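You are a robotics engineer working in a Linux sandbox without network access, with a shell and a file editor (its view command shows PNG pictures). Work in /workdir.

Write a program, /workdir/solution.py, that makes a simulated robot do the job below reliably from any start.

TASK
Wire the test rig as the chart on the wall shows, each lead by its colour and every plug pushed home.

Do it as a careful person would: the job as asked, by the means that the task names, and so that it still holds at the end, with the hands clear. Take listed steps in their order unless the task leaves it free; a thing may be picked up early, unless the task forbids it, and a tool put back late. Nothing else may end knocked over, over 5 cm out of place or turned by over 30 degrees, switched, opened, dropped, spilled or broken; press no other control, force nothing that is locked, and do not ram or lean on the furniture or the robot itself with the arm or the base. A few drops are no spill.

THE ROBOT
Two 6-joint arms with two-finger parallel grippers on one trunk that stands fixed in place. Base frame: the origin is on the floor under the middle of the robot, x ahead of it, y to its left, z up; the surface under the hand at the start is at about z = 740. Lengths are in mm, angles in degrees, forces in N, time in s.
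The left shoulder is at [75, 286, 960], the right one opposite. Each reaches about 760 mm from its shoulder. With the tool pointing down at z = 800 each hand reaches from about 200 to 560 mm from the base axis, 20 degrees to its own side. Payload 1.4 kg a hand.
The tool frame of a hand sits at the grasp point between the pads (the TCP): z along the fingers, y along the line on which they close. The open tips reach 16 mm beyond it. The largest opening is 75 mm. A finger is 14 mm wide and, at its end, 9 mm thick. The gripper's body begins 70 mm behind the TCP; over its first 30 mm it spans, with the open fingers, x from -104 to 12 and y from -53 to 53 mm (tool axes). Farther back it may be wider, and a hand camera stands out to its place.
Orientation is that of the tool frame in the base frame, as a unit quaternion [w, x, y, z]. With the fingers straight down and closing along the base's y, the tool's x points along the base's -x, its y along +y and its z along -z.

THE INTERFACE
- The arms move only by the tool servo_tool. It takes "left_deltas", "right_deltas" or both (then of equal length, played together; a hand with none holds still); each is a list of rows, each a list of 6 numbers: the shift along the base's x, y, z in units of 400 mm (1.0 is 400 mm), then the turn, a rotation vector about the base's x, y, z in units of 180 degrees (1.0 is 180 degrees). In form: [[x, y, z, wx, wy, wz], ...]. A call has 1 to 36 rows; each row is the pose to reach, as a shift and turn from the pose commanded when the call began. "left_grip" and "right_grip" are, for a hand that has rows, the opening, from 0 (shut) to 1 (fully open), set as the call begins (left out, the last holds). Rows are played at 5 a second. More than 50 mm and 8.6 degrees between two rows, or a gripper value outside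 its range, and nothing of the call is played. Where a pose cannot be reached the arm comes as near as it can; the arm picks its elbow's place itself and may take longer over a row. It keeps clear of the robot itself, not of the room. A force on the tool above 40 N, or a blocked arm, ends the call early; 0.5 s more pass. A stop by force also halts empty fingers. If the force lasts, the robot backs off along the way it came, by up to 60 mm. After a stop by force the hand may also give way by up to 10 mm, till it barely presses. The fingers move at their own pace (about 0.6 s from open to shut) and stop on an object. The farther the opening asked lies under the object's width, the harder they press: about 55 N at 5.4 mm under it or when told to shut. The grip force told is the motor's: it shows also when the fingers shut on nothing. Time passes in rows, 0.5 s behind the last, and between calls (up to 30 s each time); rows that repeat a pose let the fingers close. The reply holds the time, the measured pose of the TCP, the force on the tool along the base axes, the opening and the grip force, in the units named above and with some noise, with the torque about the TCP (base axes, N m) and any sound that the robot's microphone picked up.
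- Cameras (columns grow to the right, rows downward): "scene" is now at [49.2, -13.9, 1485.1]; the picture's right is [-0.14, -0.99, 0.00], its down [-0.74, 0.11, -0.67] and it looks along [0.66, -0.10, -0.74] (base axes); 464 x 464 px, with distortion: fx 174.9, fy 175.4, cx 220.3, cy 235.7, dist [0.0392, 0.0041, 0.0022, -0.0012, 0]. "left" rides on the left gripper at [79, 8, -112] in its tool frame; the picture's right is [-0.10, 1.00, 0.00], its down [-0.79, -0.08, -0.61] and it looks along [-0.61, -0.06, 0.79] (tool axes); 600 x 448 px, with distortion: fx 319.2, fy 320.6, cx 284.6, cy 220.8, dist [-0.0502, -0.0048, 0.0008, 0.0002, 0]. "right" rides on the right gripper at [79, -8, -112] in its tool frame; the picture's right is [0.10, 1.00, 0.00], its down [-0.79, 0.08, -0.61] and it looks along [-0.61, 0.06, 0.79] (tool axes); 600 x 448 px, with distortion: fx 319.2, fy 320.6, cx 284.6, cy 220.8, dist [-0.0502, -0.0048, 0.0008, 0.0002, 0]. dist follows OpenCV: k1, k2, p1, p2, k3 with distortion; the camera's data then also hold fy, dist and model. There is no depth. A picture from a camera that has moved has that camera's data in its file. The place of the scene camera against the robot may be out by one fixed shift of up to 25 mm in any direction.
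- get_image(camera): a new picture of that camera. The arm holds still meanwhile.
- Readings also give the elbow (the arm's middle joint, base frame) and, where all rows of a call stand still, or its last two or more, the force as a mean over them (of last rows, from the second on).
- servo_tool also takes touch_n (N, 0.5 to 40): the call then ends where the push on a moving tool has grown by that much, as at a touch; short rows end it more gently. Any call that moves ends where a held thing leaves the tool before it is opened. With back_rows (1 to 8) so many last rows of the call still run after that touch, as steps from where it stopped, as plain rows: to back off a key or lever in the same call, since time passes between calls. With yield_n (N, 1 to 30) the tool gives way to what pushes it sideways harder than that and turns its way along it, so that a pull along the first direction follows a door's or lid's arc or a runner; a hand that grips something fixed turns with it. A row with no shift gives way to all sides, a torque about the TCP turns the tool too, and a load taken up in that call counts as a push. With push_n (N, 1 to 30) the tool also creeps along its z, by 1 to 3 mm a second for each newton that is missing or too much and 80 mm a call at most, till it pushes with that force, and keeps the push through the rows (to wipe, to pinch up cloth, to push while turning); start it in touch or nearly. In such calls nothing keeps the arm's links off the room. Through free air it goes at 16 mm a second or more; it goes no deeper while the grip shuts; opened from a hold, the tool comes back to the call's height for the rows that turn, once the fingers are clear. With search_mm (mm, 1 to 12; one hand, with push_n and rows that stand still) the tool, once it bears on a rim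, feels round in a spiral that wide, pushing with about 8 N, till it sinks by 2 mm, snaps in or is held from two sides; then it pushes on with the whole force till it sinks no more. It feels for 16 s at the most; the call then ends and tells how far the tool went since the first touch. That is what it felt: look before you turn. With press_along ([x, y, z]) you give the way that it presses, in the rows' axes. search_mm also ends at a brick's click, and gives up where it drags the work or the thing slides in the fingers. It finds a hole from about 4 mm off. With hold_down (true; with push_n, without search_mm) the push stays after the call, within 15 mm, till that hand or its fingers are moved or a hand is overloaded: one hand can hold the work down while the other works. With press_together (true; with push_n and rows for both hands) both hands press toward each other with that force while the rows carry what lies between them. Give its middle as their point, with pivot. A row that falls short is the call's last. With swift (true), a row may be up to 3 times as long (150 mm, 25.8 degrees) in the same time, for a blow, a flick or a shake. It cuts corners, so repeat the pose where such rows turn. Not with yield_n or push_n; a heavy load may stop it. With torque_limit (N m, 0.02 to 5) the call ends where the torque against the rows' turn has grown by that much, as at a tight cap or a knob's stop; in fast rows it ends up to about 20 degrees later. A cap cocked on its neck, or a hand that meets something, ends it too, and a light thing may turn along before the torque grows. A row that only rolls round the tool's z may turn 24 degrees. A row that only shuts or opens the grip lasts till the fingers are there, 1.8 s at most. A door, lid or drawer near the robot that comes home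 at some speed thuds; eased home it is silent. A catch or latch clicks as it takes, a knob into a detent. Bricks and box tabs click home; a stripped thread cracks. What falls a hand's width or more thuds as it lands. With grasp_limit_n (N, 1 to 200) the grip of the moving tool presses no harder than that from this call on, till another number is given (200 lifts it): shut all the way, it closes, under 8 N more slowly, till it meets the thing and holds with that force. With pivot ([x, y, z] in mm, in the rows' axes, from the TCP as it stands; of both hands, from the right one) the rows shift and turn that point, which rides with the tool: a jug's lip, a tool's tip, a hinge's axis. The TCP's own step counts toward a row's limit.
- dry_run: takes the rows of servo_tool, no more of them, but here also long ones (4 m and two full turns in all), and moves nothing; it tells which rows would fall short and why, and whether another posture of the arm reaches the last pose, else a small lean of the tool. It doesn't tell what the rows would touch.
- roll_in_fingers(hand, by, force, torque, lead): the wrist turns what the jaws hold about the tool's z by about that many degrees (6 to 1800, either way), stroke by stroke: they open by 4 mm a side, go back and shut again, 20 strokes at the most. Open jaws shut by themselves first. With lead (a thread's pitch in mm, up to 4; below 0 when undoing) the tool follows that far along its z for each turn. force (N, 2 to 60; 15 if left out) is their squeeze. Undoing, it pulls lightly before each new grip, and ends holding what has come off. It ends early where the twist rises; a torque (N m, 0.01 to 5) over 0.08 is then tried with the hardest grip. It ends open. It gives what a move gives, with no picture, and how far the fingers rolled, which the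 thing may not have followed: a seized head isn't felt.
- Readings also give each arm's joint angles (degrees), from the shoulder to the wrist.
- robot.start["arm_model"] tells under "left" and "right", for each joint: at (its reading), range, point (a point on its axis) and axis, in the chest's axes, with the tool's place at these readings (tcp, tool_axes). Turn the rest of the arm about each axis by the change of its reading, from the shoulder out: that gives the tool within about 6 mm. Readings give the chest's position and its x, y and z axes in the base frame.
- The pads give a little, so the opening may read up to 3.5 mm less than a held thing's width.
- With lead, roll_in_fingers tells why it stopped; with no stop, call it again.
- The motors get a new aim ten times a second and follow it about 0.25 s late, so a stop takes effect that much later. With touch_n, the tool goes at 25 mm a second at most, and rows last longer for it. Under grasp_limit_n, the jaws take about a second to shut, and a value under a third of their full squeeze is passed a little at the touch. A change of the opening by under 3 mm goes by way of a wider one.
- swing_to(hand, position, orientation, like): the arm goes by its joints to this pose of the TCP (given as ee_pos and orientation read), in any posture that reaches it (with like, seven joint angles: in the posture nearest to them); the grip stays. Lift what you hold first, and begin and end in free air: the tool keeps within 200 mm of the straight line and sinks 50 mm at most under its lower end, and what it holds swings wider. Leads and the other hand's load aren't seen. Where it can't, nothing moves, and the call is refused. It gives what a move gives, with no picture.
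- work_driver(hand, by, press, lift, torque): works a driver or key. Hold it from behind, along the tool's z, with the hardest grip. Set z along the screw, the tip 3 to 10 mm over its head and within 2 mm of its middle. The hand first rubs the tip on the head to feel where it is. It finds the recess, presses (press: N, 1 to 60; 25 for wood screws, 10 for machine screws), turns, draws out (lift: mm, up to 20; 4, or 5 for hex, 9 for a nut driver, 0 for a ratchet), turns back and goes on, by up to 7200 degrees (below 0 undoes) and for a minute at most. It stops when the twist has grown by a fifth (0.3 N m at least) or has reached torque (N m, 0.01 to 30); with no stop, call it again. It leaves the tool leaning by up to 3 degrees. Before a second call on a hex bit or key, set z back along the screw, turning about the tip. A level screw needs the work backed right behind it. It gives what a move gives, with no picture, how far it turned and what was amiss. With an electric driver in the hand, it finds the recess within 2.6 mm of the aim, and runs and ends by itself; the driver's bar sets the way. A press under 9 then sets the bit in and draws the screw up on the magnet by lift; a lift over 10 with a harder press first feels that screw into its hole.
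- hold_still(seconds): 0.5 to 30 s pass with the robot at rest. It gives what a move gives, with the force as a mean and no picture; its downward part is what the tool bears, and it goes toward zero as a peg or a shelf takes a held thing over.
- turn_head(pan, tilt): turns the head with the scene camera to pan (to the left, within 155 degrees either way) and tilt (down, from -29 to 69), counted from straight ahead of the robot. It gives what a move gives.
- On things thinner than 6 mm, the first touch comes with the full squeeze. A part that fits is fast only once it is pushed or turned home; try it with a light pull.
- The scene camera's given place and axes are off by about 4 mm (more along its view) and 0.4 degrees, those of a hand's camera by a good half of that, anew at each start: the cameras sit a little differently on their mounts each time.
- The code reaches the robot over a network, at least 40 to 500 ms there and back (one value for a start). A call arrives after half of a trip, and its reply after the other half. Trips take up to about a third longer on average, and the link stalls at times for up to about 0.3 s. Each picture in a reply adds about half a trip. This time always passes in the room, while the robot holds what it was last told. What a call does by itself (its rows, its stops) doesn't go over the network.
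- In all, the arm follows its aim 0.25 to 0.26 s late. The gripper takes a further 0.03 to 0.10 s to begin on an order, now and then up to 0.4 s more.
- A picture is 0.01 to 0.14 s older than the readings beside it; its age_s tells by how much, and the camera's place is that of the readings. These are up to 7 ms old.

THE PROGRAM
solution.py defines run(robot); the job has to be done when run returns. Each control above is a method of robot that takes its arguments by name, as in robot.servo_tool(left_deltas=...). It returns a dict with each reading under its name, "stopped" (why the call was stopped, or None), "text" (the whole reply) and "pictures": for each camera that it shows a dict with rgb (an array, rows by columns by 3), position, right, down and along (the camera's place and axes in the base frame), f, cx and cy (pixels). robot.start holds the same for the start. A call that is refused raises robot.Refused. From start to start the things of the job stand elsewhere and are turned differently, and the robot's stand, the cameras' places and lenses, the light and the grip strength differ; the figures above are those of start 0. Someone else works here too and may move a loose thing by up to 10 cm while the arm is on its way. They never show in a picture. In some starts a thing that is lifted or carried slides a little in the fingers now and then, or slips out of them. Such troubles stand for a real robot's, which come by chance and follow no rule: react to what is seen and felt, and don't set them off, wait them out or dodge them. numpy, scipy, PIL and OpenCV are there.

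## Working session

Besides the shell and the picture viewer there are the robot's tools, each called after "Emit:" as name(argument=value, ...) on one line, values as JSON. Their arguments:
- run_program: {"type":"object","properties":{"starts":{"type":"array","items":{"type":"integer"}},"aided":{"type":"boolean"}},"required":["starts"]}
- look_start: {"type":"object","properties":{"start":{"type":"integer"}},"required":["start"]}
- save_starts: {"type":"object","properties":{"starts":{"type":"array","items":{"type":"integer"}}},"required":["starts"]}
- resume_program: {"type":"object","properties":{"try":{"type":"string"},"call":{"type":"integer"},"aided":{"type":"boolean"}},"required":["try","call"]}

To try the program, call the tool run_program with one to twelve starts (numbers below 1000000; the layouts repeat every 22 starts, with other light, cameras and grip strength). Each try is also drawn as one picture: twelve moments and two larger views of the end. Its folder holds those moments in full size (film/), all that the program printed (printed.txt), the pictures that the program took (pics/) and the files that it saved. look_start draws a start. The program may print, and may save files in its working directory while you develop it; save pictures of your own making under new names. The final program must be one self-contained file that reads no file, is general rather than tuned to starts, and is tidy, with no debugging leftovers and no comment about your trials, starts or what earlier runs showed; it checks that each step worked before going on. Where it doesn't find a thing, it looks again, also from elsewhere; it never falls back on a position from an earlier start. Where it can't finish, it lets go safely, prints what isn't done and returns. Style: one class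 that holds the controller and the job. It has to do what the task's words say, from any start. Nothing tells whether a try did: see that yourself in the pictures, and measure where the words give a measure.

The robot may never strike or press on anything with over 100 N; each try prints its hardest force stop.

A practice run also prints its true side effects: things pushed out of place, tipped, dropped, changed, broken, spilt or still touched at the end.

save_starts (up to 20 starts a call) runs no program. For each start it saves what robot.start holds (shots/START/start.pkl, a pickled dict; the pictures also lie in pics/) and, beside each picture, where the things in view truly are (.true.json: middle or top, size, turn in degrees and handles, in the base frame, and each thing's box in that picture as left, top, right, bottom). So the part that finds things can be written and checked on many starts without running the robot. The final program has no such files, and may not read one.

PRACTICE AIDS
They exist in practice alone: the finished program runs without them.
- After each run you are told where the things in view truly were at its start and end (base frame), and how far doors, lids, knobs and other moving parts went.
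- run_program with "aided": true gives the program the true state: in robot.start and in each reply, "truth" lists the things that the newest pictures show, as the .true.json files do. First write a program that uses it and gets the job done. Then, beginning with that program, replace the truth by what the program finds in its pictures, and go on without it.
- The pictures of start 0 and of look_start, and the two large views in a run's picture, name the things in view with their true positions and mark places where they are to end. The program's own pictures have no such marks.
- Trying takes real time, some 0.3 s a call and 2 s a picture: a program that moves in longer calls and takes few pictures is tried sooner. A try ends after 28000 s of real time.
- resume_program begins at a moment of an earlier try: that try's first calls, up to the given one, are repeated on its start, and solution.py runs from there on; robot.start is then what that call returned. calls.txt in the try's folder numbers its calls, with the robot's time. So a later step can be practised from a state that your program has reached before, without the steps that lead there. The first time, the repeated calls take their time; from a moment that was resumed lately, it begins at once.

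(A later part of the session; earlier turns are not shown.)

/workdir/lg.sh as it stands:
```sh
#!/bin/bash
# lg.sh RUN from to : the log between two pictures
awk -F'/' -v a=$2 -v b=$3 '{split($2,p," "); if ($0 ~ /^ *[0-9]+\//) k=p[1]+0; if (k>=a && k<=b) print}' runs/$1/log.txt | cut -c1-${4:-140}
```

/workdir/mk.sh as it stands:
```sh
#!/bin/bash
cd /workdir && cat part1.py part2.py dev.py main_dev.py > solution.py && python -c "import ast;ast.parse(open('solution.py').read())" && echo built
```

```bash
cd /workdir && sed -n 1,400p part2.py
```

```text
    def overlook(self, arm, point, yaw=0.0):
        """Look down on a point of the mat."""
        usual = np.clip((carry(inverse(self.base()), point)[0] - 330) / 10, -15, 15)
        for yaw, lean, height in itertools.product((yaw, 0), usual + np.array([0, 12, -12, 24]), (290, 250, 340)):
            goal = tool_pose((0, 0, 0), yaw, lean)
            eye = carry(pose(point, (0, 0, yaw)), (-height * np.tan(np.radians(lean + 20)), 0, height))
            goal[:3, 3] = eye - goal[:3, :3] @ arm.mount[:3, 3]
            if self.has_room(arm, goal):
                self.travel(arm, goal, opening=0.0)
                self.mat_view = self.look(arm)
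                self.track_rig(arm, self.mat_view)
                return self.mat_view
        return None

    def survey_points(self, side):
        nearest = carry(self.base(), (215, 0, 0))[0]
        return [np.array([x, y * side, REST_Z]) for x, y in
                ((-100, 110), (-100, 330), (max(-255, nearest), 330), (max(-255, nearest), 110))]

    @staticmethod
    def merge(plugs):
        """One entry for each plug that was seen more than once, best first."""
        result = []
        for plug in sorted(plugs, key=lambda plug: -plug.score):
            if all(np.linalg.norm(plug.place[:3, 3] - other.place[:3, 3]) > 30 for other in result):
                result.append(plug)
        return result

    def survey(self, arm):
        """Note the plugs that lie on this arm's side of the mat."""
        for point in self.survey_points(SIDE[arm.hand]):
            view = self.overlook(arm, point)
            for colour, (device, _) in self.leads.items() if view else ():
                found = self.loose.get(colour, []) + self.spot_plugs(view, colour, device[2])
                self.loose[colour] = self.merge(found)[:2]

    @staticmethod
    def supposed(point):
        """A plug that should lie about here, but has not been seen there."""
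        return SimpleNamespace(place=pose((*point[:2], REST_Z)), score=0.0, hemmed=0.0)

    def find_plug(self, colour, socket):
        """Look for the loose plug that is meant for this socket, first where it was seen last.

        One that cannot be seen from anywhere is supposed to be hidden near there.
        """
        mate = self.mate(colour, socket)
        count = 1 if mate in self.plugged else 2
        points = self.survey_points(1) + self.survey_points(-1)
        known = self.loose.get(colour, [])[:count]
        last = self.meant_for(known, colour, socket)
        expected = np.r_[last.place[:2, 3] if last else (-150, socket[1]), REST_Z]
        if mate in self.plugged:
            anchor = np.array([-40, mate[1], REST_Z])
            expected = anchor + (expected - anchor) * min(1.0, LEAD_REACH / np.linalg.norm(expected - anchor))
        points.sort(key=lambda point: np.linalg.norm(point - expected))
        found, yaw = [], (0, 35, -35)[self.failures[socket] % 3]
        for point in [expected] + points:
            view = self.overlook(self.arm_near(point[1], socket[1]), point, yaw)
            found = self.merge(found + (self.spot_plugs(view, colour, socket[2]) if view else []))[:count]
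            sure = [plug for plug in found if plug.score > 0.75]
            self.note("seen", colour, f1(point[:2], 0), [(f1(p.place[:2, 3], 0), round(heading(p.place)), f1([p.score, p.hemmed], 2)) for p in found])  # dev
            near = [plug for plug in sure if np.linalg.norm(plug.place[:3, 3] - expected) < 120]
            if len(sure) == count:
                break
            if near and len(known) == count:
                found = near[:1] + [plug for plug in known if plug is not last]
                break
        if len(found) < count:
            unseen = [plug.place[:3, 3] for plug in known] + [expected]
            unseen.sort(key=lambda point: -sum(np.linalg.norm(point - plug.place[:3, 3]) for plug in found))
            found.append(self.supposed(unseen[0]))
        self.loose[colour] = found
        return self.meant_for(found, colour, socket)

    def mate(self, colour, socket):
        """The other socket of a lead."""
        device, port = self.leads[colour]
        return port if socket == device else device

    def meant_for(self, plugs, colour, socket):
        """Of a lead's plugs the one on the side of this socket, if there is any."""
        side = socket[1] - self.mate(colour, socket)[1]
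        return max(plugs, key=lambda plug: plug.place[1, 3] * side, default=None)

    def arm_near(self, y, side):
        """The arm on this side, unless y lies well over on the other."""
        return self.arms["left" if (y if abs(y) > 180 else side) > 0 else "right"]

    # ------------------------------------------------------------- the chart

    def read_chart(self, view):
        """The two sockets of each colour. Empty unless the whole chart reads clearly."""

        def wall(points):
            points = CHART + np.insert(points, 0, 0.0, axis=-1)
            return self.ratios(self.sample(view.rgb, self.pixels(view, points)))

        grid = np.dstack(np.meshgrid(np.arange(-300.0, 300), np.arange(-200.0, 200)))
        tint = wall(grid)
        red = self.hue(tint - np.median(tint[100:300, 100:500], (0, 1)), "red") > 0.5
        _, _, sizes, spots = cv2.connectedComponentsWithStats(red.astype(np.uint8))
        spots = spots[(sizes[:, 2:4].max(1) < 18) & (sizes[:, 4] > 8)] + grid[0, 0]
        if len(spots) < 4:
            return {}
        pins = spots[np.linalg.norm(CHART_PINS[:, None] - spots, axis=2).argmin(1)]
        if np.ptp(pins - CHART_PINS, axis=0).max() > 30:
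            return {}
        warp = cv2.getPerspectiveTransform(np.float32(CHART_PINS), np.float32(pins))
        patch = np.dstack(np.meshgrid(np.arange(-11.0, 12), np.arange(-3.0, 4)))

        def line_colour(point):
            across = wall(cv2.perspectiveTransform(patch + point, warp)).mean(0)
            across = (across - across[[0, 1, -2, -1]].mean(0))[6:-6]
            scores = {colour: self.hue(across, colour).sum() for colour in TINTS if colour != "white"}
            colour = max(scores, key=scores.get)
            if scores[colour] > 1:
                return colour
            return "white" if np.ptp(across[:, 2]) > 0.1 else None

        ports, devices = ([line_colour(point) for point in row] for row in (CHART_PORTS, CHART_DEVICES))
        self.note("chart", ports, devices)  # dev
        if any(ports.count(colour) != 1 or devices.count(colour) != 1 for colour in TINTS):
            return {}
        leads = {colour: (DEVICES[devices.index(colour)], PORTS[ports.index(colour)]) for colour in TINTS}
        return leads if all(device[2] == port[2] for device, port in leads.values()) else {}

    def study_chart(self, arm):
        for position, lean in (((-230, 0, 300), 62), ((-250, 60 * SIDE[arm.hand], 300), 55),
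                               ((-200, 0, 340), 52), ((-270, 0, 260), 68)):
            if not self.leads and self.has_room(arm, tool_pose(position, 0, lean)):
                self.travel(arm, tool_pose(position, 0, lean), opening=0.0)
                self.leads = self.read_chart(self.look(arm))

    # -------------------------------------------------------------- planning

    @staticmethod
    def hold(lean, yaw=0.0, along=-6.3):
        """A hand's pose in the frame of a lying plug, with its fingertips just above the mat."""
        hand = tool_pose((0, 0, 0), yaw, lean)
        tips = carry(hand, FINGER_CORNERS)
        hand[:3, 3] = -carry(hand, FINGERTIP) + (along, 0, 0)
        hand[2, 3] = -4.5 - tips[:, 2].min()
        return hand

    @staticmethod
    def twist(hold):
        """The angle between the pads and the plug in this hold."""
        return np.degrees(np.arcsin(abs(hold[0, 1])))

    def opening_for(self, hold, kind):
        return KINDS[kind].width + 13 + 0.6 * max(self.twist(hold) - 10, 0)

    def can_take(self, arm, place, hold, kind, margin=7.0, gap=8.0):
        return all(self.has_room(arm, pose((0, 0, height)) @ place @ hold, margin, gap,
                                 self.opening_for(hold, kind), 50.0) for height in (0, 50))

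    def arms_for(self, socket):
        return sorted(self.arms.values(), key=lambda arm: -SIDE[arm.hand] * socket[1])

    def can_insert(self, arm, socket, lean):
        return all(self.posture(arm, self.home(socket, gap) @ self.hold(lean), 7.0) is not None for gap in (0, 45))

    def plan_insertion(self, place, socket):
        """An arm and a hold for taking a lying plug straight into its socket, if there is one.

        The fingers flare, so the hand has to lean back to get a plug home.
        """
        for arm in self.arms_for(socket):
            for lean, yaw in ((45, 0), (45, 10), (45, -10), (40, 0), (40, 10), (40, -10)):
                hold = self.hold(lean, yaw)
                if self.can_take(arm, place, hold, socket[2]) and self.can_insert(arm, socket, lean):
                    return arm, hold
        return None

    def holds_from_above(self, place, socket):
        """Arms and holds for taking a plug from above, most natural first.

        Near the stand or the rig the hand has to be twisted against the plug. With
        each hold comes the one that results when the shutting jaws turn the plug.
        """
        options = sorted(itertools.product((15, 0, -12, 30, 45), (0, 12, -12, 24, -24, 35, -35), (0, 180),
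                                           range(1 + (socket in PORTS))),
                         key=lambda o: abs(o[0] - 12) / 15 + abs(o[1]) / 6 + o[2] / 30 + 4 * o[3])
        for lean, yaw, flip, other in options:
            arm, hold = self.arms_for(socket)[other], self.hold(lean, yaw + flip, -2.0)
            over_lead = flip and lean < 10 and abs(yaw) > 12
            if not over_lead and self.can_take(arm, place, hold, socket[2], gap=6.0):
                yield arm, hold, self.hold(lean, flip, -2.0)

    def resting_places(self, colour, socket, yaws=(40, 20, 60, 0)):
        """Poses in front of a socket in which a plug may be laid down, best first."""
        mate = self.mate(colour, socket)
        side = np.sign(socket[1] - mate[1])
        options = []
        for x, shift, yaw in itertools.product((-90, -120, -150, -185, -220), (-90, -60, -30, 0, 30), yaws):
            place = pose((x, socket[1] + side * shift, REST_Z), (0, 0, side * yaw))
            slack = LEAD_REACH - np.linalg.norm(place[:2, 3] - (-40, mate[1]))
            if mate not in self.plugged or slack > 30:
                cost = abs(x + 115) / 100 + abs(shift + 10) / 100 + abs(yaw - 40) / 50
                options.append((cost + 40 * self.crowding(self.mat_view, colour, place, -40, 32, 28), place))
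        return [place for _, place in sorted(options, key=lambda option: option[0])]

    def plan_turn(self, start, colour, socket):
        """How to bring a plug to where it can be taken for plugging in: arm, hold, new place and next hold.

        There is no next hold if the hand has to let go of the plug there. None if the plug is out of reach.
        """
        holds = list(itertools.islice(self.holds_from_above(start, socket), 10))
        holds = holds[self.failures[socket] % 4:] or holds
        if not holds:
            return None
        self.overlook(self.arms_for(socket)[0], np.array([-150, socket[1], REST_Z]))
        final, places = self.hold(45), self.resting_places(colour, socket)
        for place, (arm, hold, aligned) in itertools.product(places[:50], holds[:4]):
            if aligned[1, 1] > 0 and self.can_insert(arm, socket, 45) and all(
                    self.can_take(arm, place, either, socket[2], 10.0, 14.0) for either in (final, aligned)):
                return arm, hold, place, final
        places = self.resting_places(colour, socket, (40, 70, 100, 130, 0, -40, -90))
        for place, (arm, hold, aligned) in itertools.product(places, holds[:6]):
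            if self.can_take(arm, place, aligned, socket[2], 9.0) and any(
                    self.can_take(self.arms_for(socket)[0], place, self.hold(lean), socket[2], 12.0, 25.0)
                    for lean in (15, 0)):
                return arm, hold, place, None
        return None

    def lead_grips(self, view, colour, socket, end):
        """Poses on a lead near this end, along it and with bare mat for the fingers, best first."""
        own, others = self.likeness(view, colour), self.clutter(view, colour)
        grid = np.dstack(np.meshgrid(np.arange(-240.0, 240, 4), np.arange(-240.0, 240, 4), 0.0)) + (*end[:2], LEAD_Z)
        points = grid[self.sample(own, self.pixels(view, grid)) > 0.7]
        spans, mate = np.linalg.norm(points - end, axis=1), self.mate(colour, socket)
        hanging = (mate in self.plugged) & (np.linalg.norm(points[:, :2] - (-40, mate[1]), axis=1) < 110)
        points = points[(spans > 45) & ~hanging & (points[:, 0] < -30) & (np.abs(points[:, 1]) < 500)][:600]
        if len(points) == 0:
            return []
        patch = np.dstack(np.meshgrid(np.arange(-10.0, 23, 2), np.arange(-20.0, 21, 2), 0.0))
        between, options = np.abs(patch[..., 1]) < LEAD_OPENING / 2 - 3, []
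        for yaw in range(-120, 121, 10):
            pixels = self.pixels(view, points[:, None] + carry(pose(turn=(0, 0, yaw)), patch).reshape(-1, 3))
            lead, rest, free = (self.sample(layer, pixels).reshape(-1, *between.shape)
                                for layer in (own, others, view.free))
            through = (lead * between).max(1)[:, :11].mean(1)
            blocked = (rest + lead * ~between + 0.05 * (1 - free)).mean((1, 2))
            costs = np.linalg.norm(points - end, axis=1) / 100 + 60 * blocked + 3 * (1 - through) + abs(yaw) / 200
            options += [(costs[i], pose(points[i], (0, 0, yaw))) for i in np.nonzero((through > 0.6) & (blocked < 0.04))[0]]
        return [place for _, place in sorted(options, key=lambda option: option[0])]

    def plan_tug(self, view, colour, socket, end):
        """An arm, a grip on a lead and a hold for it, and the shifts that draw this end into the open."""
        for place in self.lead_grips(view, colour, socket, end)[:250]:
            away = (place[:3, 3] - end) * (1, 1, 0) / np.linalg.norm(place[:2, 3] - end[:2])
            goals = [np.array([x, end[1] + 70 * away[1], REST_Z]) for x in (-90, -120, -150, -180, -210)
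                     if self.base()[0, 3] + STAND[0] + 85 < x and np.hypot(x - end[0], 70 * away[1]) > 50]
            goals.sort(key=lambda goal: abs(goal[0] + 130) / 300 + 40 * self.crowding(
                view, colour, pose(goal, (0, 0, heading(place))), -40, 40, 30))
            for arm, lean in itertools.product(self.arms_for((None, place[1, 3])), (10, -12, 30)):
                hold = pose((0, 0, 0.5)) @ self.hold(lean, 0, 0)
                if not all(self.has_room(arm, pose((0, 0, z)) @ place @ hold, 7.0, 4.0, LEAD_OPENING, 50.0)
                           for z in (0, 30)):
                    continue
                for goal in goals:
                    shift = (goal - end) * (1, 1, 0)
                    shifts = [25 * away + (0, 0, 12), shift - 40 * away + (0, 0, 35), shift + (0, 0, 4)]
                    room = [self.has_room(arm, pose(step) @ place @ hold, 5.0, 2.0, 10.0) for step in shifts]
                    if all(room[1:]):
                        return arm, place, hold, list(itertools.compress(shifts, room))
        return None

    # -------------------------------------------------------------- handling

    @staticmethod
    def between_jaws(place):
        """The nearest pose (tool's frame) that shut jaws allow a plug."""
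        flipped = place[1, 1] < 0
        pitch = np.degrees(np.arctan2(-place[2, 0], place[0, 0]))
        return pose(place[:3, 3] * (1, 0, 1), (0, pitch, 0)) @ pose(turn=(180 * flipped, 0, 0))

    def reach_for(self, arm, place, hold, height):
        """The hand's pose this high above a plug, turned a little if it has to be."""
        for yaw in (0, 4, -4, 8, -8):
            goal = pose((0, 0, height)) @ place @ pose(turn=(0, 0, yaw)) @ hold
            if self.posture(arm, goal) is not None:
                return goal
        raise Trouble("the plug is out of reach")

    def locate(self, arm, view, plug, colour, kind):
        """Find a lying plug again in a hand's picture from near by."""
        point, yaws = np.r_[plug.place[:2, 3], REST_Z], heading(plug.place) + np.arange(-18, 19, 6)
        found = self.lying_plug(view, self.likeness(view, colour), kind, point, yaws, 7.0)
        if found is None and self.cover(view, colour, kind, plug.place) < 0.3:
            raise Trouble("the %s plug is not where it was seen" % colour)
        self.note("  hover", found and (f1(found.place[:3, 3]), round(heading(found.place)), f1([found.score, found.share], 2)))  # dev
        return found or plug

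    def close_in(self, arm, hold, plug, colour, kind):
        """Look how the fingertips miss their place around a plug. Gives the plug as now seen, and that miss."""
        view = self.look(arm)
        found = self.follow_plug(view, colour, kind, plug)
        if found is None and self.cover(view, colour, kind, plug.place) < 0.2:
            raise Trouble("the %s plug was lost from view" % colour)
        plug = found or plug
        miss = carry(inverse(plug.place) @ self.tool(arm), FINGERTIP) - carry(hold, FINGERTIP)
        self.note("  at", f1(plug.place[:3, 3]), round(heading(plug.place)), found and round(found.share, 2), "miss", f1(miss))  # dev
        return plug, miss

    def pick_up(self, arm, hold, plug, colour, kind):
        """Close in on a lying plug under the eye of the hand's camera, and grip it."""
        others = [other for other in self.loose[colour] if other is not plug]
        self.travel(arm, self.reach_for(arm, plug.place, hold, 50), opening=self.opening_for(hold, kind))
        view = self.look(arm)
        self.track_rig(arm, view)
        plug, bias = self.locate(arm, view, plug, colour, kind), np.zeros(3)
        for height, tolerance in ((14, 0), (0, 1.0), (12, 0), (0, 1.15), (12, 0), (0, 1.5)):
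            self.go(arm, self.reach_for(arm, plug.place, pose(bias) @ hold, height), speed=60.0)
            plug, miss = self.close_in(arm, hold, plug, colour, kind)
            if self.around(miss, kind, tolerance):
                break
            if height == 0:
                bias -= 0.7 * np.clip(miss, -6, 6)
        else:
            raise Trouble("the fingers did not get around the %s plug" % colour)
        self.shut_on(arm, plug.place, colour, kind, crooked=self.twist(hold) > 15)
        self.loose[colour] = others
        clear = plug.place @ pose((-30, 0, 4)) @ inverse(plug.place) @ self.tool(arm)
        if self.has_room(arm, clear, gap=8.0):      # out from under any lead that lies on the tip
            self.go(arm, clear, speed=80.0)

    @staticmethod
    def around(miss, kind, tolerance):
        """Whether fingertips with this miss will grip a plug. A round one escapes if they are too high."""
        return np.all(np.abs(miss) < tolerance * np.array([3.0, 4.5, 3.5])) and not (KINDS[kind].round and miss[2] > 3.5)

    def shut_on(self, arm, place, colour, kind, crooked=False):
        """Shut the fingers on a plug with this pose. A crooked grip may hold it by its corners."""
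        self.grip(arm, 0.0, 6)
        self.note("  width", arm.opening, self.reply[arm.hand + "_finger_force"])  # dev
        if not 2 * HALF_HEIGHT - 4.0 < arm.opening < (34.0 if crooked else KINDS[kind].width + 0.5):
            raise Trouble("the fingers did not shut on the %s plug alone" % colour)
        arm.held = SimpleNamespace(colour=colour, kind=kind, on_edge=arm.opening < KINDS[kind].width - 4.0,
                                   place=self.between_jaws(inverse(self.tool(arm)) @ place))

    def let_go(self, arm):
        arm.held = None
        self.grip(arm, min(max(arm.opening, 11.0) + 12.5, FULL_OPENING), 4)

    @staticmethod
    def check_grip(arm):
        if arm.opening < KINDS[arm.held.kind].width - 6:
            raise Trouble("the %s plug slipped out" % arm.held.colour)

    def measure_held(self, arm, view, other):
        """Find how the plug sits between the fingers; it may have slid.

        Its edges are those that stay put in two views with different backgrounds.
        """
        held, view.twins, fits = arm.held, [other.soft], []
        doubt = np.diag(np.array([1.0, 0.02, 1.5, 0.02, 3.0, 0.02]) ** 2)
        for z, pitch in itertools.product((0, -2.5, 2.5, -5, 5), (0, -7, 7, -14, 14, -21, 21)):
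            place = inverse(arm.mount) @ held.place @ pose((0, 0, z), (0, pitch, 0))
            fit = self.fit(view, place, lambda p: self.plug_edges(view, held.kind, p), place,
                           doubt, (4, 3, 2), 0.7)
            fit.slide = difference(inverse(held.place) @ arm.mount @ fit.place, np.eye(4))
            fits.append(fit)
        best = max(fits, key=lambda fit: fit.matched * (1 + fit.share)
                   * (1 - 0.025 * np.linalg.norm(fit.slide / np.repeat([1, 3], 3))))
        self.note("  held", round(best.share, 2), round(best.matched), f1(best.slide[[0, 2, 4]]))  # dev
        if best.share > 0.4:
            held.place = arm.mount @ best.place
        return best.share > 0.4

    def set_down(self, arm, goal):
        self.travel(arm, pose((0, 0, 20)) @ goal)
        self.go(arm, pose((0, 0, 1)) @ goal, speed=50.0)

    def lay_down(self, arm, place):
        """Put the held plug on the mat with this pose. One that was taken on its edge is tipped over."""
        colour, goal, away = arm.held.colour, place @ inverse(arm.held.place), np.array([0, 0, 35.0])
        for side in (1, -1) if arm.held.on_edge else ():
            tilted = place @ pose(turn=(52 * side, 0, 0)) @ inverse(arm.held.place)
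            tilted[2, 3] += MAT_Z + 2 - self.hand_at(tilted, 24.0)[2].min()
            if self.has_room(arm, tilted, gap=20.0):
                goal, away = tilted, place[:3, :3] @ (0, -20 * side, 8)
                break
        self.set_down(arm, goal)
        self.let_go(arm)
        self.loose[colour] = [self.supposed(place[:3, 3])] + self.loose[colour]
        self.back_off(arm, away)

    def regrip(self, arm, place, hold):
        """Set the held plug down and lean the hand into a new hold. The loosened fingers keep the plug straight."""
        colour, kind, others = arm.held.colour, arm.held.kind, self.loose[arm.held.colour]
        self.set_down(arm, place @ inverse(arm.held.place))
        self.check_grip(arm)
        point = (self.tool(arm) @ arm.held.place)[:3, 3]
        plug = SimpleNamespace(place=pose((*point[:2], REST_Z), (0, 0, heading(place))), doubt=4 * np.eye(6))
        arm.held, self.loose[colour] = None, [self.supposed(point)] + others
        self.grip(arm, KINDS[kind].width + 6, 4)
        plug = self.locate(arm, self.look(arm), plug, colour, kind)
```

```bash
cd /workdir && sed -n 400,790p part2.py; cat dev.py main_dev.py
```

```text
        plug = self.locate(arm, self.look(arm), plug, colour, kind)
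        goal = pose(plug.place[:3, 3], (0, 0, heading(place))) @ hold
        for tolerance in (1.0, 1.15, 1.3):
            try:
                self.go(arm, goal, speed=80.0)
            except Trouble as trouble:      # a plug that turns in the fingers can pass for one that is lost
                print("While leaning the hand:", trouble)
                continue
            plug, miss = self.close_in(arm, hold, plug, colour, kind)
            if self.around(miss, kind, tolerance):
                self.shut_on(arm, plug.place, colour, kind)
                self.loose[colour] = others
                return
            goal = pose(plug.place[:3, :3] @ np.clip(-miss, -6, 6)) @ goal
        raise Trouble("the fingers did not get around the %s plug again" % colour)

    def tug(self, plug, colour, socket):
        """Draw a hidden, hemmed in or badly lying plug into the open by its lead. Tells whether that was tried."""
        end = np.r_[plug.place[:2, 3], REST_Z]
        inward = np.sign(self.mate(colour, socket)[1] - socket[1])
        view = self.overlook(self.arm_near(end[1], socket[1]), end + (0, 60 * inward, 0))
        plan = view and self.plan_tug(view, colour, socket, end)
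        self.note("tug", colour, f1(end[:2], 0), plan and (plan[0].hand, f1(plan[1][:2, 3], 0), round(heading(plan[1])), round(lean_of(plan[2])), f1(plan[3], 0)))  # dev
        if not plan:
            return False
        arm, place, hold, shifts = plan
        self.travel(arm, pose((0, 0, 30)) @ place @ hold, opening=LEAD_OPENING)
        view = self.look(arm)
        across = np.dstack(np.meshgrid(np.arange(-4.0, 5), np.arange(-14.0, 15), 0.0))
        seen = self.sample(self.likeness(view, colour), self.pixels(view, carry(place, across)))
        aside = np.average(across[..., 1], weights=seen) if seen.sum() > 15 else 0.0    # the stand may hide it
        goal = place @ pose((0, aside, 0)) @ hold
        self.go(arm, goal, speed=50.0)
        self.grip(arm, 0.0, 6)
        self.note("  lead", round(seen.sum()), f1(difference(goal, place @ hold)[:3]), f1(difference(self.tool(arm), goal)[:3]), "width", arm.opening)  # dev
        if not 0.6 < arm.opening < 4.5:
            raise Trouble("the fingers did not shut on the %s lead alone" % colour)
        self.go(arm, *[pose(shift) @ goal for shift in shifts], speed=100.0)
        self.note("  drawn", arm.opening)  # dev
        self.let_go(arm)
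        self.back_off(arm, (0, 0, 35))
        plug.place = pose(shifts[-1]) @ plug.place
        return True

    # ----------------------------------------------------------- plugging in

    def tip(self, arm, socket):
        """Where the held plug's tip is, counted from the mouth of a socket."""
        place = self.tool(arm) @ arm.held.place
        return carry(place, (HALF_LENGTH + KINDS[socket[2]].tip, 0, 0)) - (0, socket[1], 0)

    def aim(self, arm, socket, depth, aside=(0, 0)):
        """The hand's pose that puts the held plug's tip this deep into a socket."""
        return pose((0, *aside)) @ self.home(socket, KINDS[socket[2]].tip - depth) @ inverse(arm.held.place)

    def push(self, arm, socket, shift, forces):
        """Shift the hand as it is turned now, while it pushes the held plug toward a socket."""
        self.press(arm, pose(shift) @ self.tool(arm), np.array([0, socket[1], 0]), 10.0, forces)
        self.note("  push", max(forces), f1(self.tip(arm, socket)), self.truth(arm.held.colour, socket))  # dev

    def line_up(self, arm, socket, side):
        """Measure the socket and the held plug, and set its tip lightly on the face just above the socket."""
        self.go(arm, self.aim(arm, socket, -28, (2 * SIDE[arm.hand], -7)), speed=60.0)
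        far = self.look(arm)
        if not (self.track_rig(arm, far, socket=socket) or self.track_rig(arm, far, (14, 9, 6, 4, 2, 2))):
            raise Trouble("the rig was lost from view")
        self.note("  rig", round(far.rig.share, 2), round(far.rig.matched), f1(far.start[1:3]), f1(far.rig.change))  # dev
        self.check_grip(arm)
        self.go(arm, self.aim(arm, socket, -5, (side, 3)), speed=50.0)
        near = self.look(arm)
        self.track_rig(arm, near, (3, 2, 2))
        self.note("  rig", round(near.rig.share, 2), round(near.rig.matched), f1(near.rig.change))  # dev
        if not (self.measure_held(arm, near, far) and 32 < lean_of(self.aim(arm, socket, 0)) < 64):
            raise Trouble("the %s plug does not sit right in the fingers" % arm.held.colour)
        if np.any(np.abs(self.tip(arm, socket) - (-5, side, 3)) > (3.0, 3.5, 3.0)):
            self.note("  again", f1(self.tip(arm, socket)))  # dev
            self.go(arm, self.aim(arm, socket, -14, (side, 1)), self.aim(arm, socket, -5, (side, 3)), speed=50.0)
            self.track_rig(arm, self.look(arm), (3, 2, 2))
        self.note("  before", f1(self.tip(arm, socket)))  # dev
        if np.linalg.norm(self.tip(arm, socket) - (-5, side, 3)) > 12:
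            raise Trouble("something holds the %s plug back" % arm.held.colour)
        self.trim(arm, socket, side, 1.0)
        depth, _, height = self.tip(arm, socket)
        self.push(arm, socket, (1 - depth, 0, 4.5 - height), (0.0, 0.0))
        self.trim(arm, socket, side, 0.4)
        self.note("  trimmed", f1(self.tip(arm, socket)), self.truth(arm.held.colour, socket))  # dev

    def trim(self, arm, socket, side, tolerance):
        """Take the tip sideways by the wrist's yaw joint alone, which moves most finely."""
        for _ in range(4):
            miss = side - self.tip(arm, socket)[1]
            if abs(miss) < tolerance:
                return
            turn = miss / self.levers(arm, np.array([0, socket[1], 0]))[1, WRIST_YAW]
            slack = np.sign(turn) * (arm.leads[int(turn > 0)] - (arm.aim - arm.link))
            aim = arm.aim.copy()
            aim[WRIST_YAW] += turn + np.sign(turn) * max(slack[WRIST_YAW], 0.0)
            self.play(arm, np.linspace(arm.aim, aim, 5)[1:])

    def poke(self, arm, socket):
        """Press the tip on the face and advance. Gives how deep it seems to have gone into the socket.

        As the soft wrist gives way to the advance, the tip slides down across the socket.
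        """
        self.push(arm, socket, (0, 0, 0), (0.0, 3.5))
        touch, _, height = self.tip(arm, socket)
        for advance, level in ((max(11 - touch, 8), -1), (5, -3), (5, -4)):
            self.push(arm, socket, (advance, 0, level - height), (3.5, 3.5))
            depth, _, height = self.tip(arm, socket) - (min(touch, 1.0), 0, 0)
            if self.snapped or depth > CAUGHT or height < -2.0:
                break
        return depth

    def push_home(self, arm, socket, depth):
        """Push a held plug that is this deep in a socket all the way in, and let go of it.

        False, with the plug still in the hand, if it neither snaps nor goes that far.
        """
        length, mouth = KINDS[socket[2]].tip, self.tip(arm, socket) - (depth, 0, 0)
        for force in (17.0, 24.0):
            try:
                self.push(arm, socket, (max(length + 2 - depth, 2.0), 0, 0),
                          (3.5, 7.0, *np.linspace(7.0, force, 4)[1:], force + 0.5, *np.linspace(force, 3.5, 4)))
            except Trouble as trouble:
                print("While pushing:", trouble)
            depth, *aside = self.tip(arm, socket) - mouth
            missed = depth < 4.0 or np.linalg.norm(aside) > 4.5
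            if self.snapped or missed:
                break
        self.push(arm, socket, (0, 0, 0), (3.5, 0.0))
        if not self.snapped and (missed or depth < length - 3.0):
            return False
        self.leave_plugged(arm, socket)
        return True

    def insert(self, arm, socket):
        """Bring the held plug to its socket and push it home."""
        self.travel(arm, self.aim(arm, socket, -34, (3 * SIDE[arm.hand], -3)))
        for side in (0.0, 0.0, 1.0, -1.0, 2.0, -2.0):
            self.check_grip(arm)
            self.snapped = False
            self.line_up(arm, socket, side)
            depth = self.poke(arm, socket)
            if (self.snapped or depth > CAUGHT) and self.push_home(arm, socket, depth):
                return
        raise Trouble("the %s plug did not go into %s" % (arm.held.colour, socket[0]))

    def gap(self, view, socket):
        """How far the plug in a socket stands out from home. None if no plug is made out."""
        doubt = np.diag(np.array([3.0, 1.0, 1.0, 1.0, 1.5, 1.5]) ** 2)
        view.soft, fits = self.ratios(view.rgb) * np.float32([1.0, 1.0, 0.6]), []
        for gap in (0, 2, 4, 7, 10):
            place = inverse(view.camera) @ self.home(socket, gap)
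            fits.append(self.fit(view, place, lambda p: self.plug_edges(view, socket[2], p), place,
                                 doubt, (6, 5, 4, 3), 0.7))
        best = max(fits, key=lambda fit: fit.share)
        place = view.camera @ best.place
        cover = self.cover(view, self.plugged[socket], socket[2], place)
        self.note("  gap", socket[0], [(round(float(-HALF_LENGTH - (view.camera @ f.place)[0, 3]), 1), round(float(f.share), 2)) for f in fits], "cover", round(cover, 2), "rig", round(view.rig.share, 2), self.truth(self.plugged[socket], socket))  # dev
        self.last_gap = best.share, cover, place  # dev
        return -HALF_LENGTH - place[0, 3] if best.share > 0.4 and cover > 0.25 else None

    def side_views(self, socket):
        """Arms and poses for looking along the rig's face at a socket, best first."""
        for yaw, arm in itertools.product((80, 65, 45, 20), self.arms_for(socket)):
            for lean, side in itertools.product((0, 15, 28), (1, -1)):
                goal = tool_pose((-48, socket[1] + 12 * side, 60), yaw * side, lean)
                if self.has_room(arm, goal, 6.0):
                    yield arm, goal

    def inspect(self, socket):
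        """Look at the plug in a socket, from more than one place if need be. Gives its gap."""
        for arm, goal in itertools.islice(self.side_views(socket), 3):
            try:
                self.travel(arm, goal, opening=0.0)
                view = self.look(arm)
                gap = self.gap(view, socket) if self.track_rig(arm, view, sideways=True) else None
            except Trouble as trouble:
                print("While looking at %s: %s" % (socket[0], trouble))
                continue
            self.note("  inspect", socket[0], f1(difference(goal, tool_pose((0, 0, 0)))[3:], 0), round(view.rig.share, 2), round(view.rig.matched), f1(view.rig.change))  # dev
            if gap is not None:
                return gap
        return None

    def take_plugged(self, socket, gap):
        """Take hold of a plug that is in its socket but not home. Gives the arm."""
        place, hold = self.home(socket, gap), self.hold(48)
        arm = max(self.arms_for(socket), key=lambda arm: self.posture(arm, place @ hold) is not None)
        self.travel(arm, pose((-10, 0, 28)) @ place @ hold, opening=self.opening_for(hold, socket[2]))
        self.track_rig(arm, self.look(arm))
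        self.go(arm, place @ hold, speed=40.0)
        self.shut_on(arm, place, self.plugged[socket], socket[2])
        return arm

    def push_again(self, socket, gap):
        arm = self.take_plugged(socket, gap)
        self.snapped = False
        self.push(arm, socket, (0, 0, 0), (0.0, 3.5))
        if not self.push_home(arm, socket, KINDS[socket[2]].tip - gap):
            self.leave_plugged(arm, socket)

    def pull_out(self, socket, gap):
        """Draw a plug that will not go home out again, clear of any lead that it may have pinched."""
        arm = self.take_plugged(socket, gap)
        self.push(arm, socket, (-22, 0, 0), (0.0, -4.0, -2.0, 0.0))
        if self.tip(arm, socket)[0] > 0:
            self.leave_plugged(arm, socket)
        else:
            del self.plugged[socket]
            self.back_off(arm, (-65, 0, -12), 60.0)

    def leave_plugged(self, arm, socket):
        self.plugged[socket] = arm.held.colour
        self.let_go(arm)
        self.back_off(arm, (-12, 0, 32), 80.0)

    # --------------------------------------------------------------- the job

    def fetch(self, colour, socket):
        """Get the plug for a socket into a hand, ready for plugging in. Gives that arm.

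        A plug that lies badly, or has given trouble where it lies, is first brought elsewhere.
        """
        tries, kind = self.failures[socket], socket[2]
        for step in range(6):
            plug = self.find_plug(colour, socket)
            tangled = step < 2 and tries % 4 < 2 and plug.hemmed * (1 + tries) > HEMMED
            if (tangled or plug.score == 0 or (step, tries % 4) == (0, 3)) and self.tug(plug, colour, socket):
                continue
            if plug.score == 0:
                raise Trouble("no loose %s plug was found" % colour)
            direct = (step, tries % 4) != (0, 2) and self.plan_insertion(plug.place, socket)
            plan = (*direct, None, None) if direct else self.plan_turn(plug.place, colour, socket)
            if not plan:
                if self.tug(plug, colour, socket):
                    continue
                raise Trouble("the %s plug is out of reach" % colour)
            arm, hold, place, final = plan
            self.note("taking", colour, arm.hand, f1(difference(hold, tool_pose((0, 0, 0)))[3:], 0), "" if direct else ("to", f1(place[:2, 3], 0), round(heading(place)), final is not None))  # dev
            self.pick_up(arm, hold, plug, colour, kind)
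            if arm.held.on_edge or not direct and final is None:
                self.lay_down(arm, plug.place if direct else place)
                continue
            if not direct:
                self.regrip(arm, place, final)
            if not arm.held.on_edge:
                return arm
            self.lay_down(arm, place)
        raise Trouble("the %s plug does not come to lie well" % colour)

    def connect(self, colour, socket):
        """Get a plug of this colour home in this socket."""
        self.snapped, gap = False, None
        if socket in self.plugged or self.failures[socket] % 3 == 2:
            self.plugged[socket] = colour
            gap = self.inspect(socket)
        if gap is None:
            self.plugged.pop(socket, None)
            self.insert(self.fetch(colour, socket), socket)
            gap = self.inspect(socket)
        if gap is not None and gap > HOME_GAP:
            self.push_again(socket, gap)
            gap = self.inspect(socket)
        if not (self.snapped if gap is None else gap < MOST_GAP):
            if gap is not None and self.failures[socket] % 2:
                self.pull_out(socket, gap)
            raise Trouble("the plug is not home")
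        self.seated[socket] = max(HOME_GAP, (gap or 0.0) + 0.6)

    def put_away(self, arm, socket):
        """Lay the held plug on a free part of the mat, or else right where it is."""
        now = self.tool(arm) @ arm.held.place
        if now[0, 3] > -50:
            self.back_off(arm, (-25, 0, 0), 40.0)
        places = self.resting_places(arm.held.colour, socket)[:40] if socket else []
        free = (place for place in places if self.has_room(arm, place @ inverse(arm.held.place), 8.0, 12.0))
        self.lay_down(arm, next(free, pose((min(now[0, 3], -90), now[1, 3], REST_Z), (0, 0, heading(now)))))

    def recover(self, socket=None):
        """Lay down what the working hand holds, and take the hand up."""
        arm = self.busy
        try:
            if arm and arm.held and arm.opening > 6:
                self.put_away(arm, socket)
        except Trouble as trouble:
            print("While laying a plug down:", trouble)
        try:
            if arm:
                if arm.held or arm.opening < 30:
                    self.let_go(arm)
                self.back_off(arm, (0, 0, np.clip(20 - self.tool(arm)[2, 3], 0, 50)))
        except Trouble as trouble:
            print("While taking the hand up:", trouble)

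    def get_arm_ready(self, arm):
        """Measure a hand's camera against its fingers, and then the arm against the rig."""
        side = SIDE[arm.hand]
        for x, y, z, lean in ((-200, 170, 150, 0), (-180, 260, 120, 10), (-150, 100, 120, 10)):
            self.travel(arm, tool_pose((x, y * side, z), 0, lean), opening=FULL_OPENING)
            if self.calibrate_mount(arm, self.look(arm)):
                break
        for x, y, z, lean in ((-150, 40, 150, 40), (-120, 20, 110, 40), (-170, 70, 170, 45), (-110, 0, 90, 35)):
            self.travel(arm, tool_pose((x, y * side, z), 0, lean), opening=0.0)
            if self.find_rig_from_hand(arm, self.look(arm)):
                return
        raise Trouble("the %s hand's camera did not find the hub" % arm.hand)

    def get_ready(self):
        self.state[:4] = (-530, 80, -778, 0)
        for arm in self.arms.values():
            self.park(arm)
        self.find_rig_from_head()
        for arm in (self.arms["right"], self.arms["left"]):
            self.get_arm_ready(arm)
            self.study_chart(arm)
            self.survey(arm)
        if not self.leads:
            raise Trouble("the chart could not be read")
        self.note("base", f1(self.state[:4]), {c: [(f1(p.place[:2, 3], 0), round(heading(p.place)), f1([p.score, p.hemmed], 2)) for p in l] for c, l in self.loose.items()})  # dev

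    def unfinished(self):
        return [(colour, socket) for colour, sockets in self.leads.items()
                for socket in sockets if socket not in self.seated]

    def rank(self, colour, socket):
        """Sorts the plugs into the order of the work.

        What has failed twice waits. The rest goes side by side and lead by lead: upper leads
        before those that they lie on, and so that no lead comes to hang over loose plugs.
        Of a lead's plugs the one that lies nearer to the rig or to the stand goes first.
        """
        device, port = self.leads[colour]
        low, high = sorted((device[1], port[1]))
        others = [plug.place[:2, 3] for other, plugs in self.loose.items() if other != colour for plug in plugs]
        below = sum(ramp(x, -170, -30) ** 2 for x, y in others if low - 25 < y < high + 25)
        own = self.loose.get(colour, [])
        plug = self.meant_for(own, colour, socket)
        x = plug.place[0, 3] if plug else -150.0
        cramped = max(x + 70, self.base()[0, 3] + STAND[0] + 60 - x, 0.0)
        return (self.failures[socket] // 2, -np.sign(device[1]), not {device, port} & set(self.seated),
                any(plug.hemmed > 1.6 * HEMMED for plug in own), round(below, 1),
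                -np.mean([plug.place[0, 3] for plug in own] or [-400]), -cramped, socket is port)

    def wire(self):
        """Connect plug after plug. What fails is tried again later."""
        while True:
            due = [job for job in self.unfinished() if self.failures[job[1]] < MOST_TRIES]
            if not due:
                return
            colour, socket = min(due, key=lambda job: self.rank(*job))
            self.mark(colour, socket)  # dev
            try:
                self.connect(colour, socket)
            except Trouble as trouble:
                print("%s plug for %s: %s" % (colour, socket[0], trouble))
                self.failures[socket] += 1
                self.recover(socket)

    def check_all(self):
        """Look at all plugs once more, since a later lead may have tugged at an earlier one."""
        wary, self.popped = self.popped, False
        for socket in sorted(self.seated, key=lambda socket: socket[1]):
            gap = self.inspect(socket)
            if wary if gap is None else gap > self.seated[socket]:
                del self.seated[socket]

    def run(self):
        try:
            self.get_ready()
            self.wire()
            for _ in range(3):
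                seated = len(self.seated)
                self.check_all()
                if len(self.seated) == seated:
                    break
                self.wire()
        except (Trouble, self.robot.Refused) as trouble:
            print("Stopped:", trouble)
            self.recover()
        try:
            if self.busy:
                self.park(self.busy)
        except (Trouble, self.robot.Refused) as trouble:
            print("While parking:", trouble)
        for colour, socket in self.unfinished():
            print("Not done: the %s plug is not home in %s" % (colour, socket[0]))
        if not self.leads:
            print("Not done: no lead is wired")
        elif not self.unfinished():
            print("All plugs are home.")


# ---- dev harness
import pickle as _pk, time as _time, traceback as _tb
class Rec:
    def __init__(s,robot): s._r=robot; s.start=robot.start; s.Refused=robot.Refused; s.log=[]; s.n=0; s.pics=0; s.last={}; s.keep('start',{},robot.start)
    def keep(s,n,k,r):
        r=dict(r); r['pictures']={c:dict(p,rgb=cv2.imencode('.png',np.ascontiguousarray(p['rgb']))[1].tobytes()) for c,p in r.get('pictures',{}).items()}
        s.log.append((n,k,r))
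    def __getattr__(s,n):
        f=getattr(s._r,n)
        def g(**k):
            r=f(**k); s.n+=1; s.pics+=n=='get_image'; s.keep(n,k,r); s.last=r
            if n=='servo_tool' and 'short' in r['text']: _print('   !!',[l for l in r['text'].split('\n') if 'short' in l],file=_LOG)
            return r
        return g
    def save(s):
        for i in range(0,len(s.log),150): _pk.dump(s.log[i:i+150],open(f'rec{i//150:02d}.pkl','wb'))
def f1(v,n=1): return '['+' '.join(f'{x:.{n}f}' for x in np.ravel(v))+']'
_LOG=None; _print=print
def _note(self,*a): _print(f'{getattr(self.robot,"n",0):4d}/{getattr(self.robot,"pics",0)-1:3d}',*a,file=_LOG,flush=True)
def print(*a,**k):
    if _LOG: _print('##',*a,file=_LOG,flush=True)
    _print(*a,**k)
def _truth(self,colour,socket):
    T=[t for t in getattr(self.robot,'last',{}).get('truth',[]) if t['name']==colour+' plug']
    if not T: return ''
    t=min(T,key=lambda t:np.linalg.norm(carry(self.base(),t['centre'])-(-13,socket[1],0)))
    return 'T'+f1(t['centre'],0)+f" {t['yaw']} {t['tilt']}"
def _snap(self):
    return _pk.dumps({k:v for k,v in self.__dict__.items() if k not in('robot','reply','rig_edges','hand_points','snaps','mat_view')})
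def _mark(self,colour,socket):
    self.note('=====',colour,socket[0],'clock',self.reply['clock'],'real',round(_time.time()-_T0))
    global _MARKS; _MARKS-=1
    if _MARKS<0: raise Trouble('dev limit')
_look=RigWiring.look
def _look2(self,arm):
    if hasattr(self.robot,'keep'): self.__dict__.setdefault('snaps',[]).append((self.robot.pics,_snap(self)))
    return _look(self,arm)
RigWiring.note=_note; RigWiring.truth=_truth; RigWiring.mark=_mark; RigWiring.look=_look2
def upgrade(w): pass
_T0=_time.time(); _MARKS=26
def run(robot):
    global _LOG; _LOG=open('log.txt','w')
    globals()['MOST_TRIES']=6
    rec=Rec(robot); w=RigWiring(rec)
    try: w.run()
    except Exception: _tb.print_exc(); print(_tb.format_exc())
    finally: rec.save(); _pk.dump(w.__dict__.get('snaps'),open('snaps.pkl','wb')); print('clock',w.reply['clock'],'calls',rec.n,'pics',rec.pics,'real',round(_time.time()-_T0))
```

```bash
cd /workdir && ./mk.sh && cat s1.py && cat v.sh && df -h . | tail -1 && du -sh runs
```

```text
built
# one line for each attempt at a socket
import sys,re
for run in sys.argv[1:]:
    out=[]
    for l in open(f'runs/{run}/log.txt'):
        if '=====' in l: p=l.split(); k=re.search(r'/ *(\d+)',l)[1]; out.append(f"{k}:{l.split('=====')[1].split()[1][:4]} ")
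        elif not out: continue
        elif 'turning' in l: out[-1]+='T'
        elif 'trimmed' in l: out[-1]+='p'
        elif 'heard' in l: out[-1]+={'snap':'!','pop':'<POP>','thud':'<THUD>'}.get(l.split()[-1],'<%s>'%l.split('heard')[1].strip())
        elif 'push 17.5' in l: out[-1]+='h'
        elif 'push 24.5' in l: out[-1]+='H'
        elif l.startswith('##') and 'clock' not in l and 'Not done' not in l: out[-1]+=' {'+re.sub(r'.*?: ','',l.strip(),count=1)[:45].replace('the ','')+'}'
    print(run,' | '.join(out))
#!/bin/bash
# v.sh RUN from to : short log without the insertion's details
./lg.sh $1 $2 $3 ${4:-170} | grep -v -E " push | rig |trimmed|before|inspect|chart| base | gap " | sed 's/np.float64//g; s/np.str_//g' | tr -d "'"
/dev/vda        252G  3.1G   79G   4% /
1.6G	runs
```

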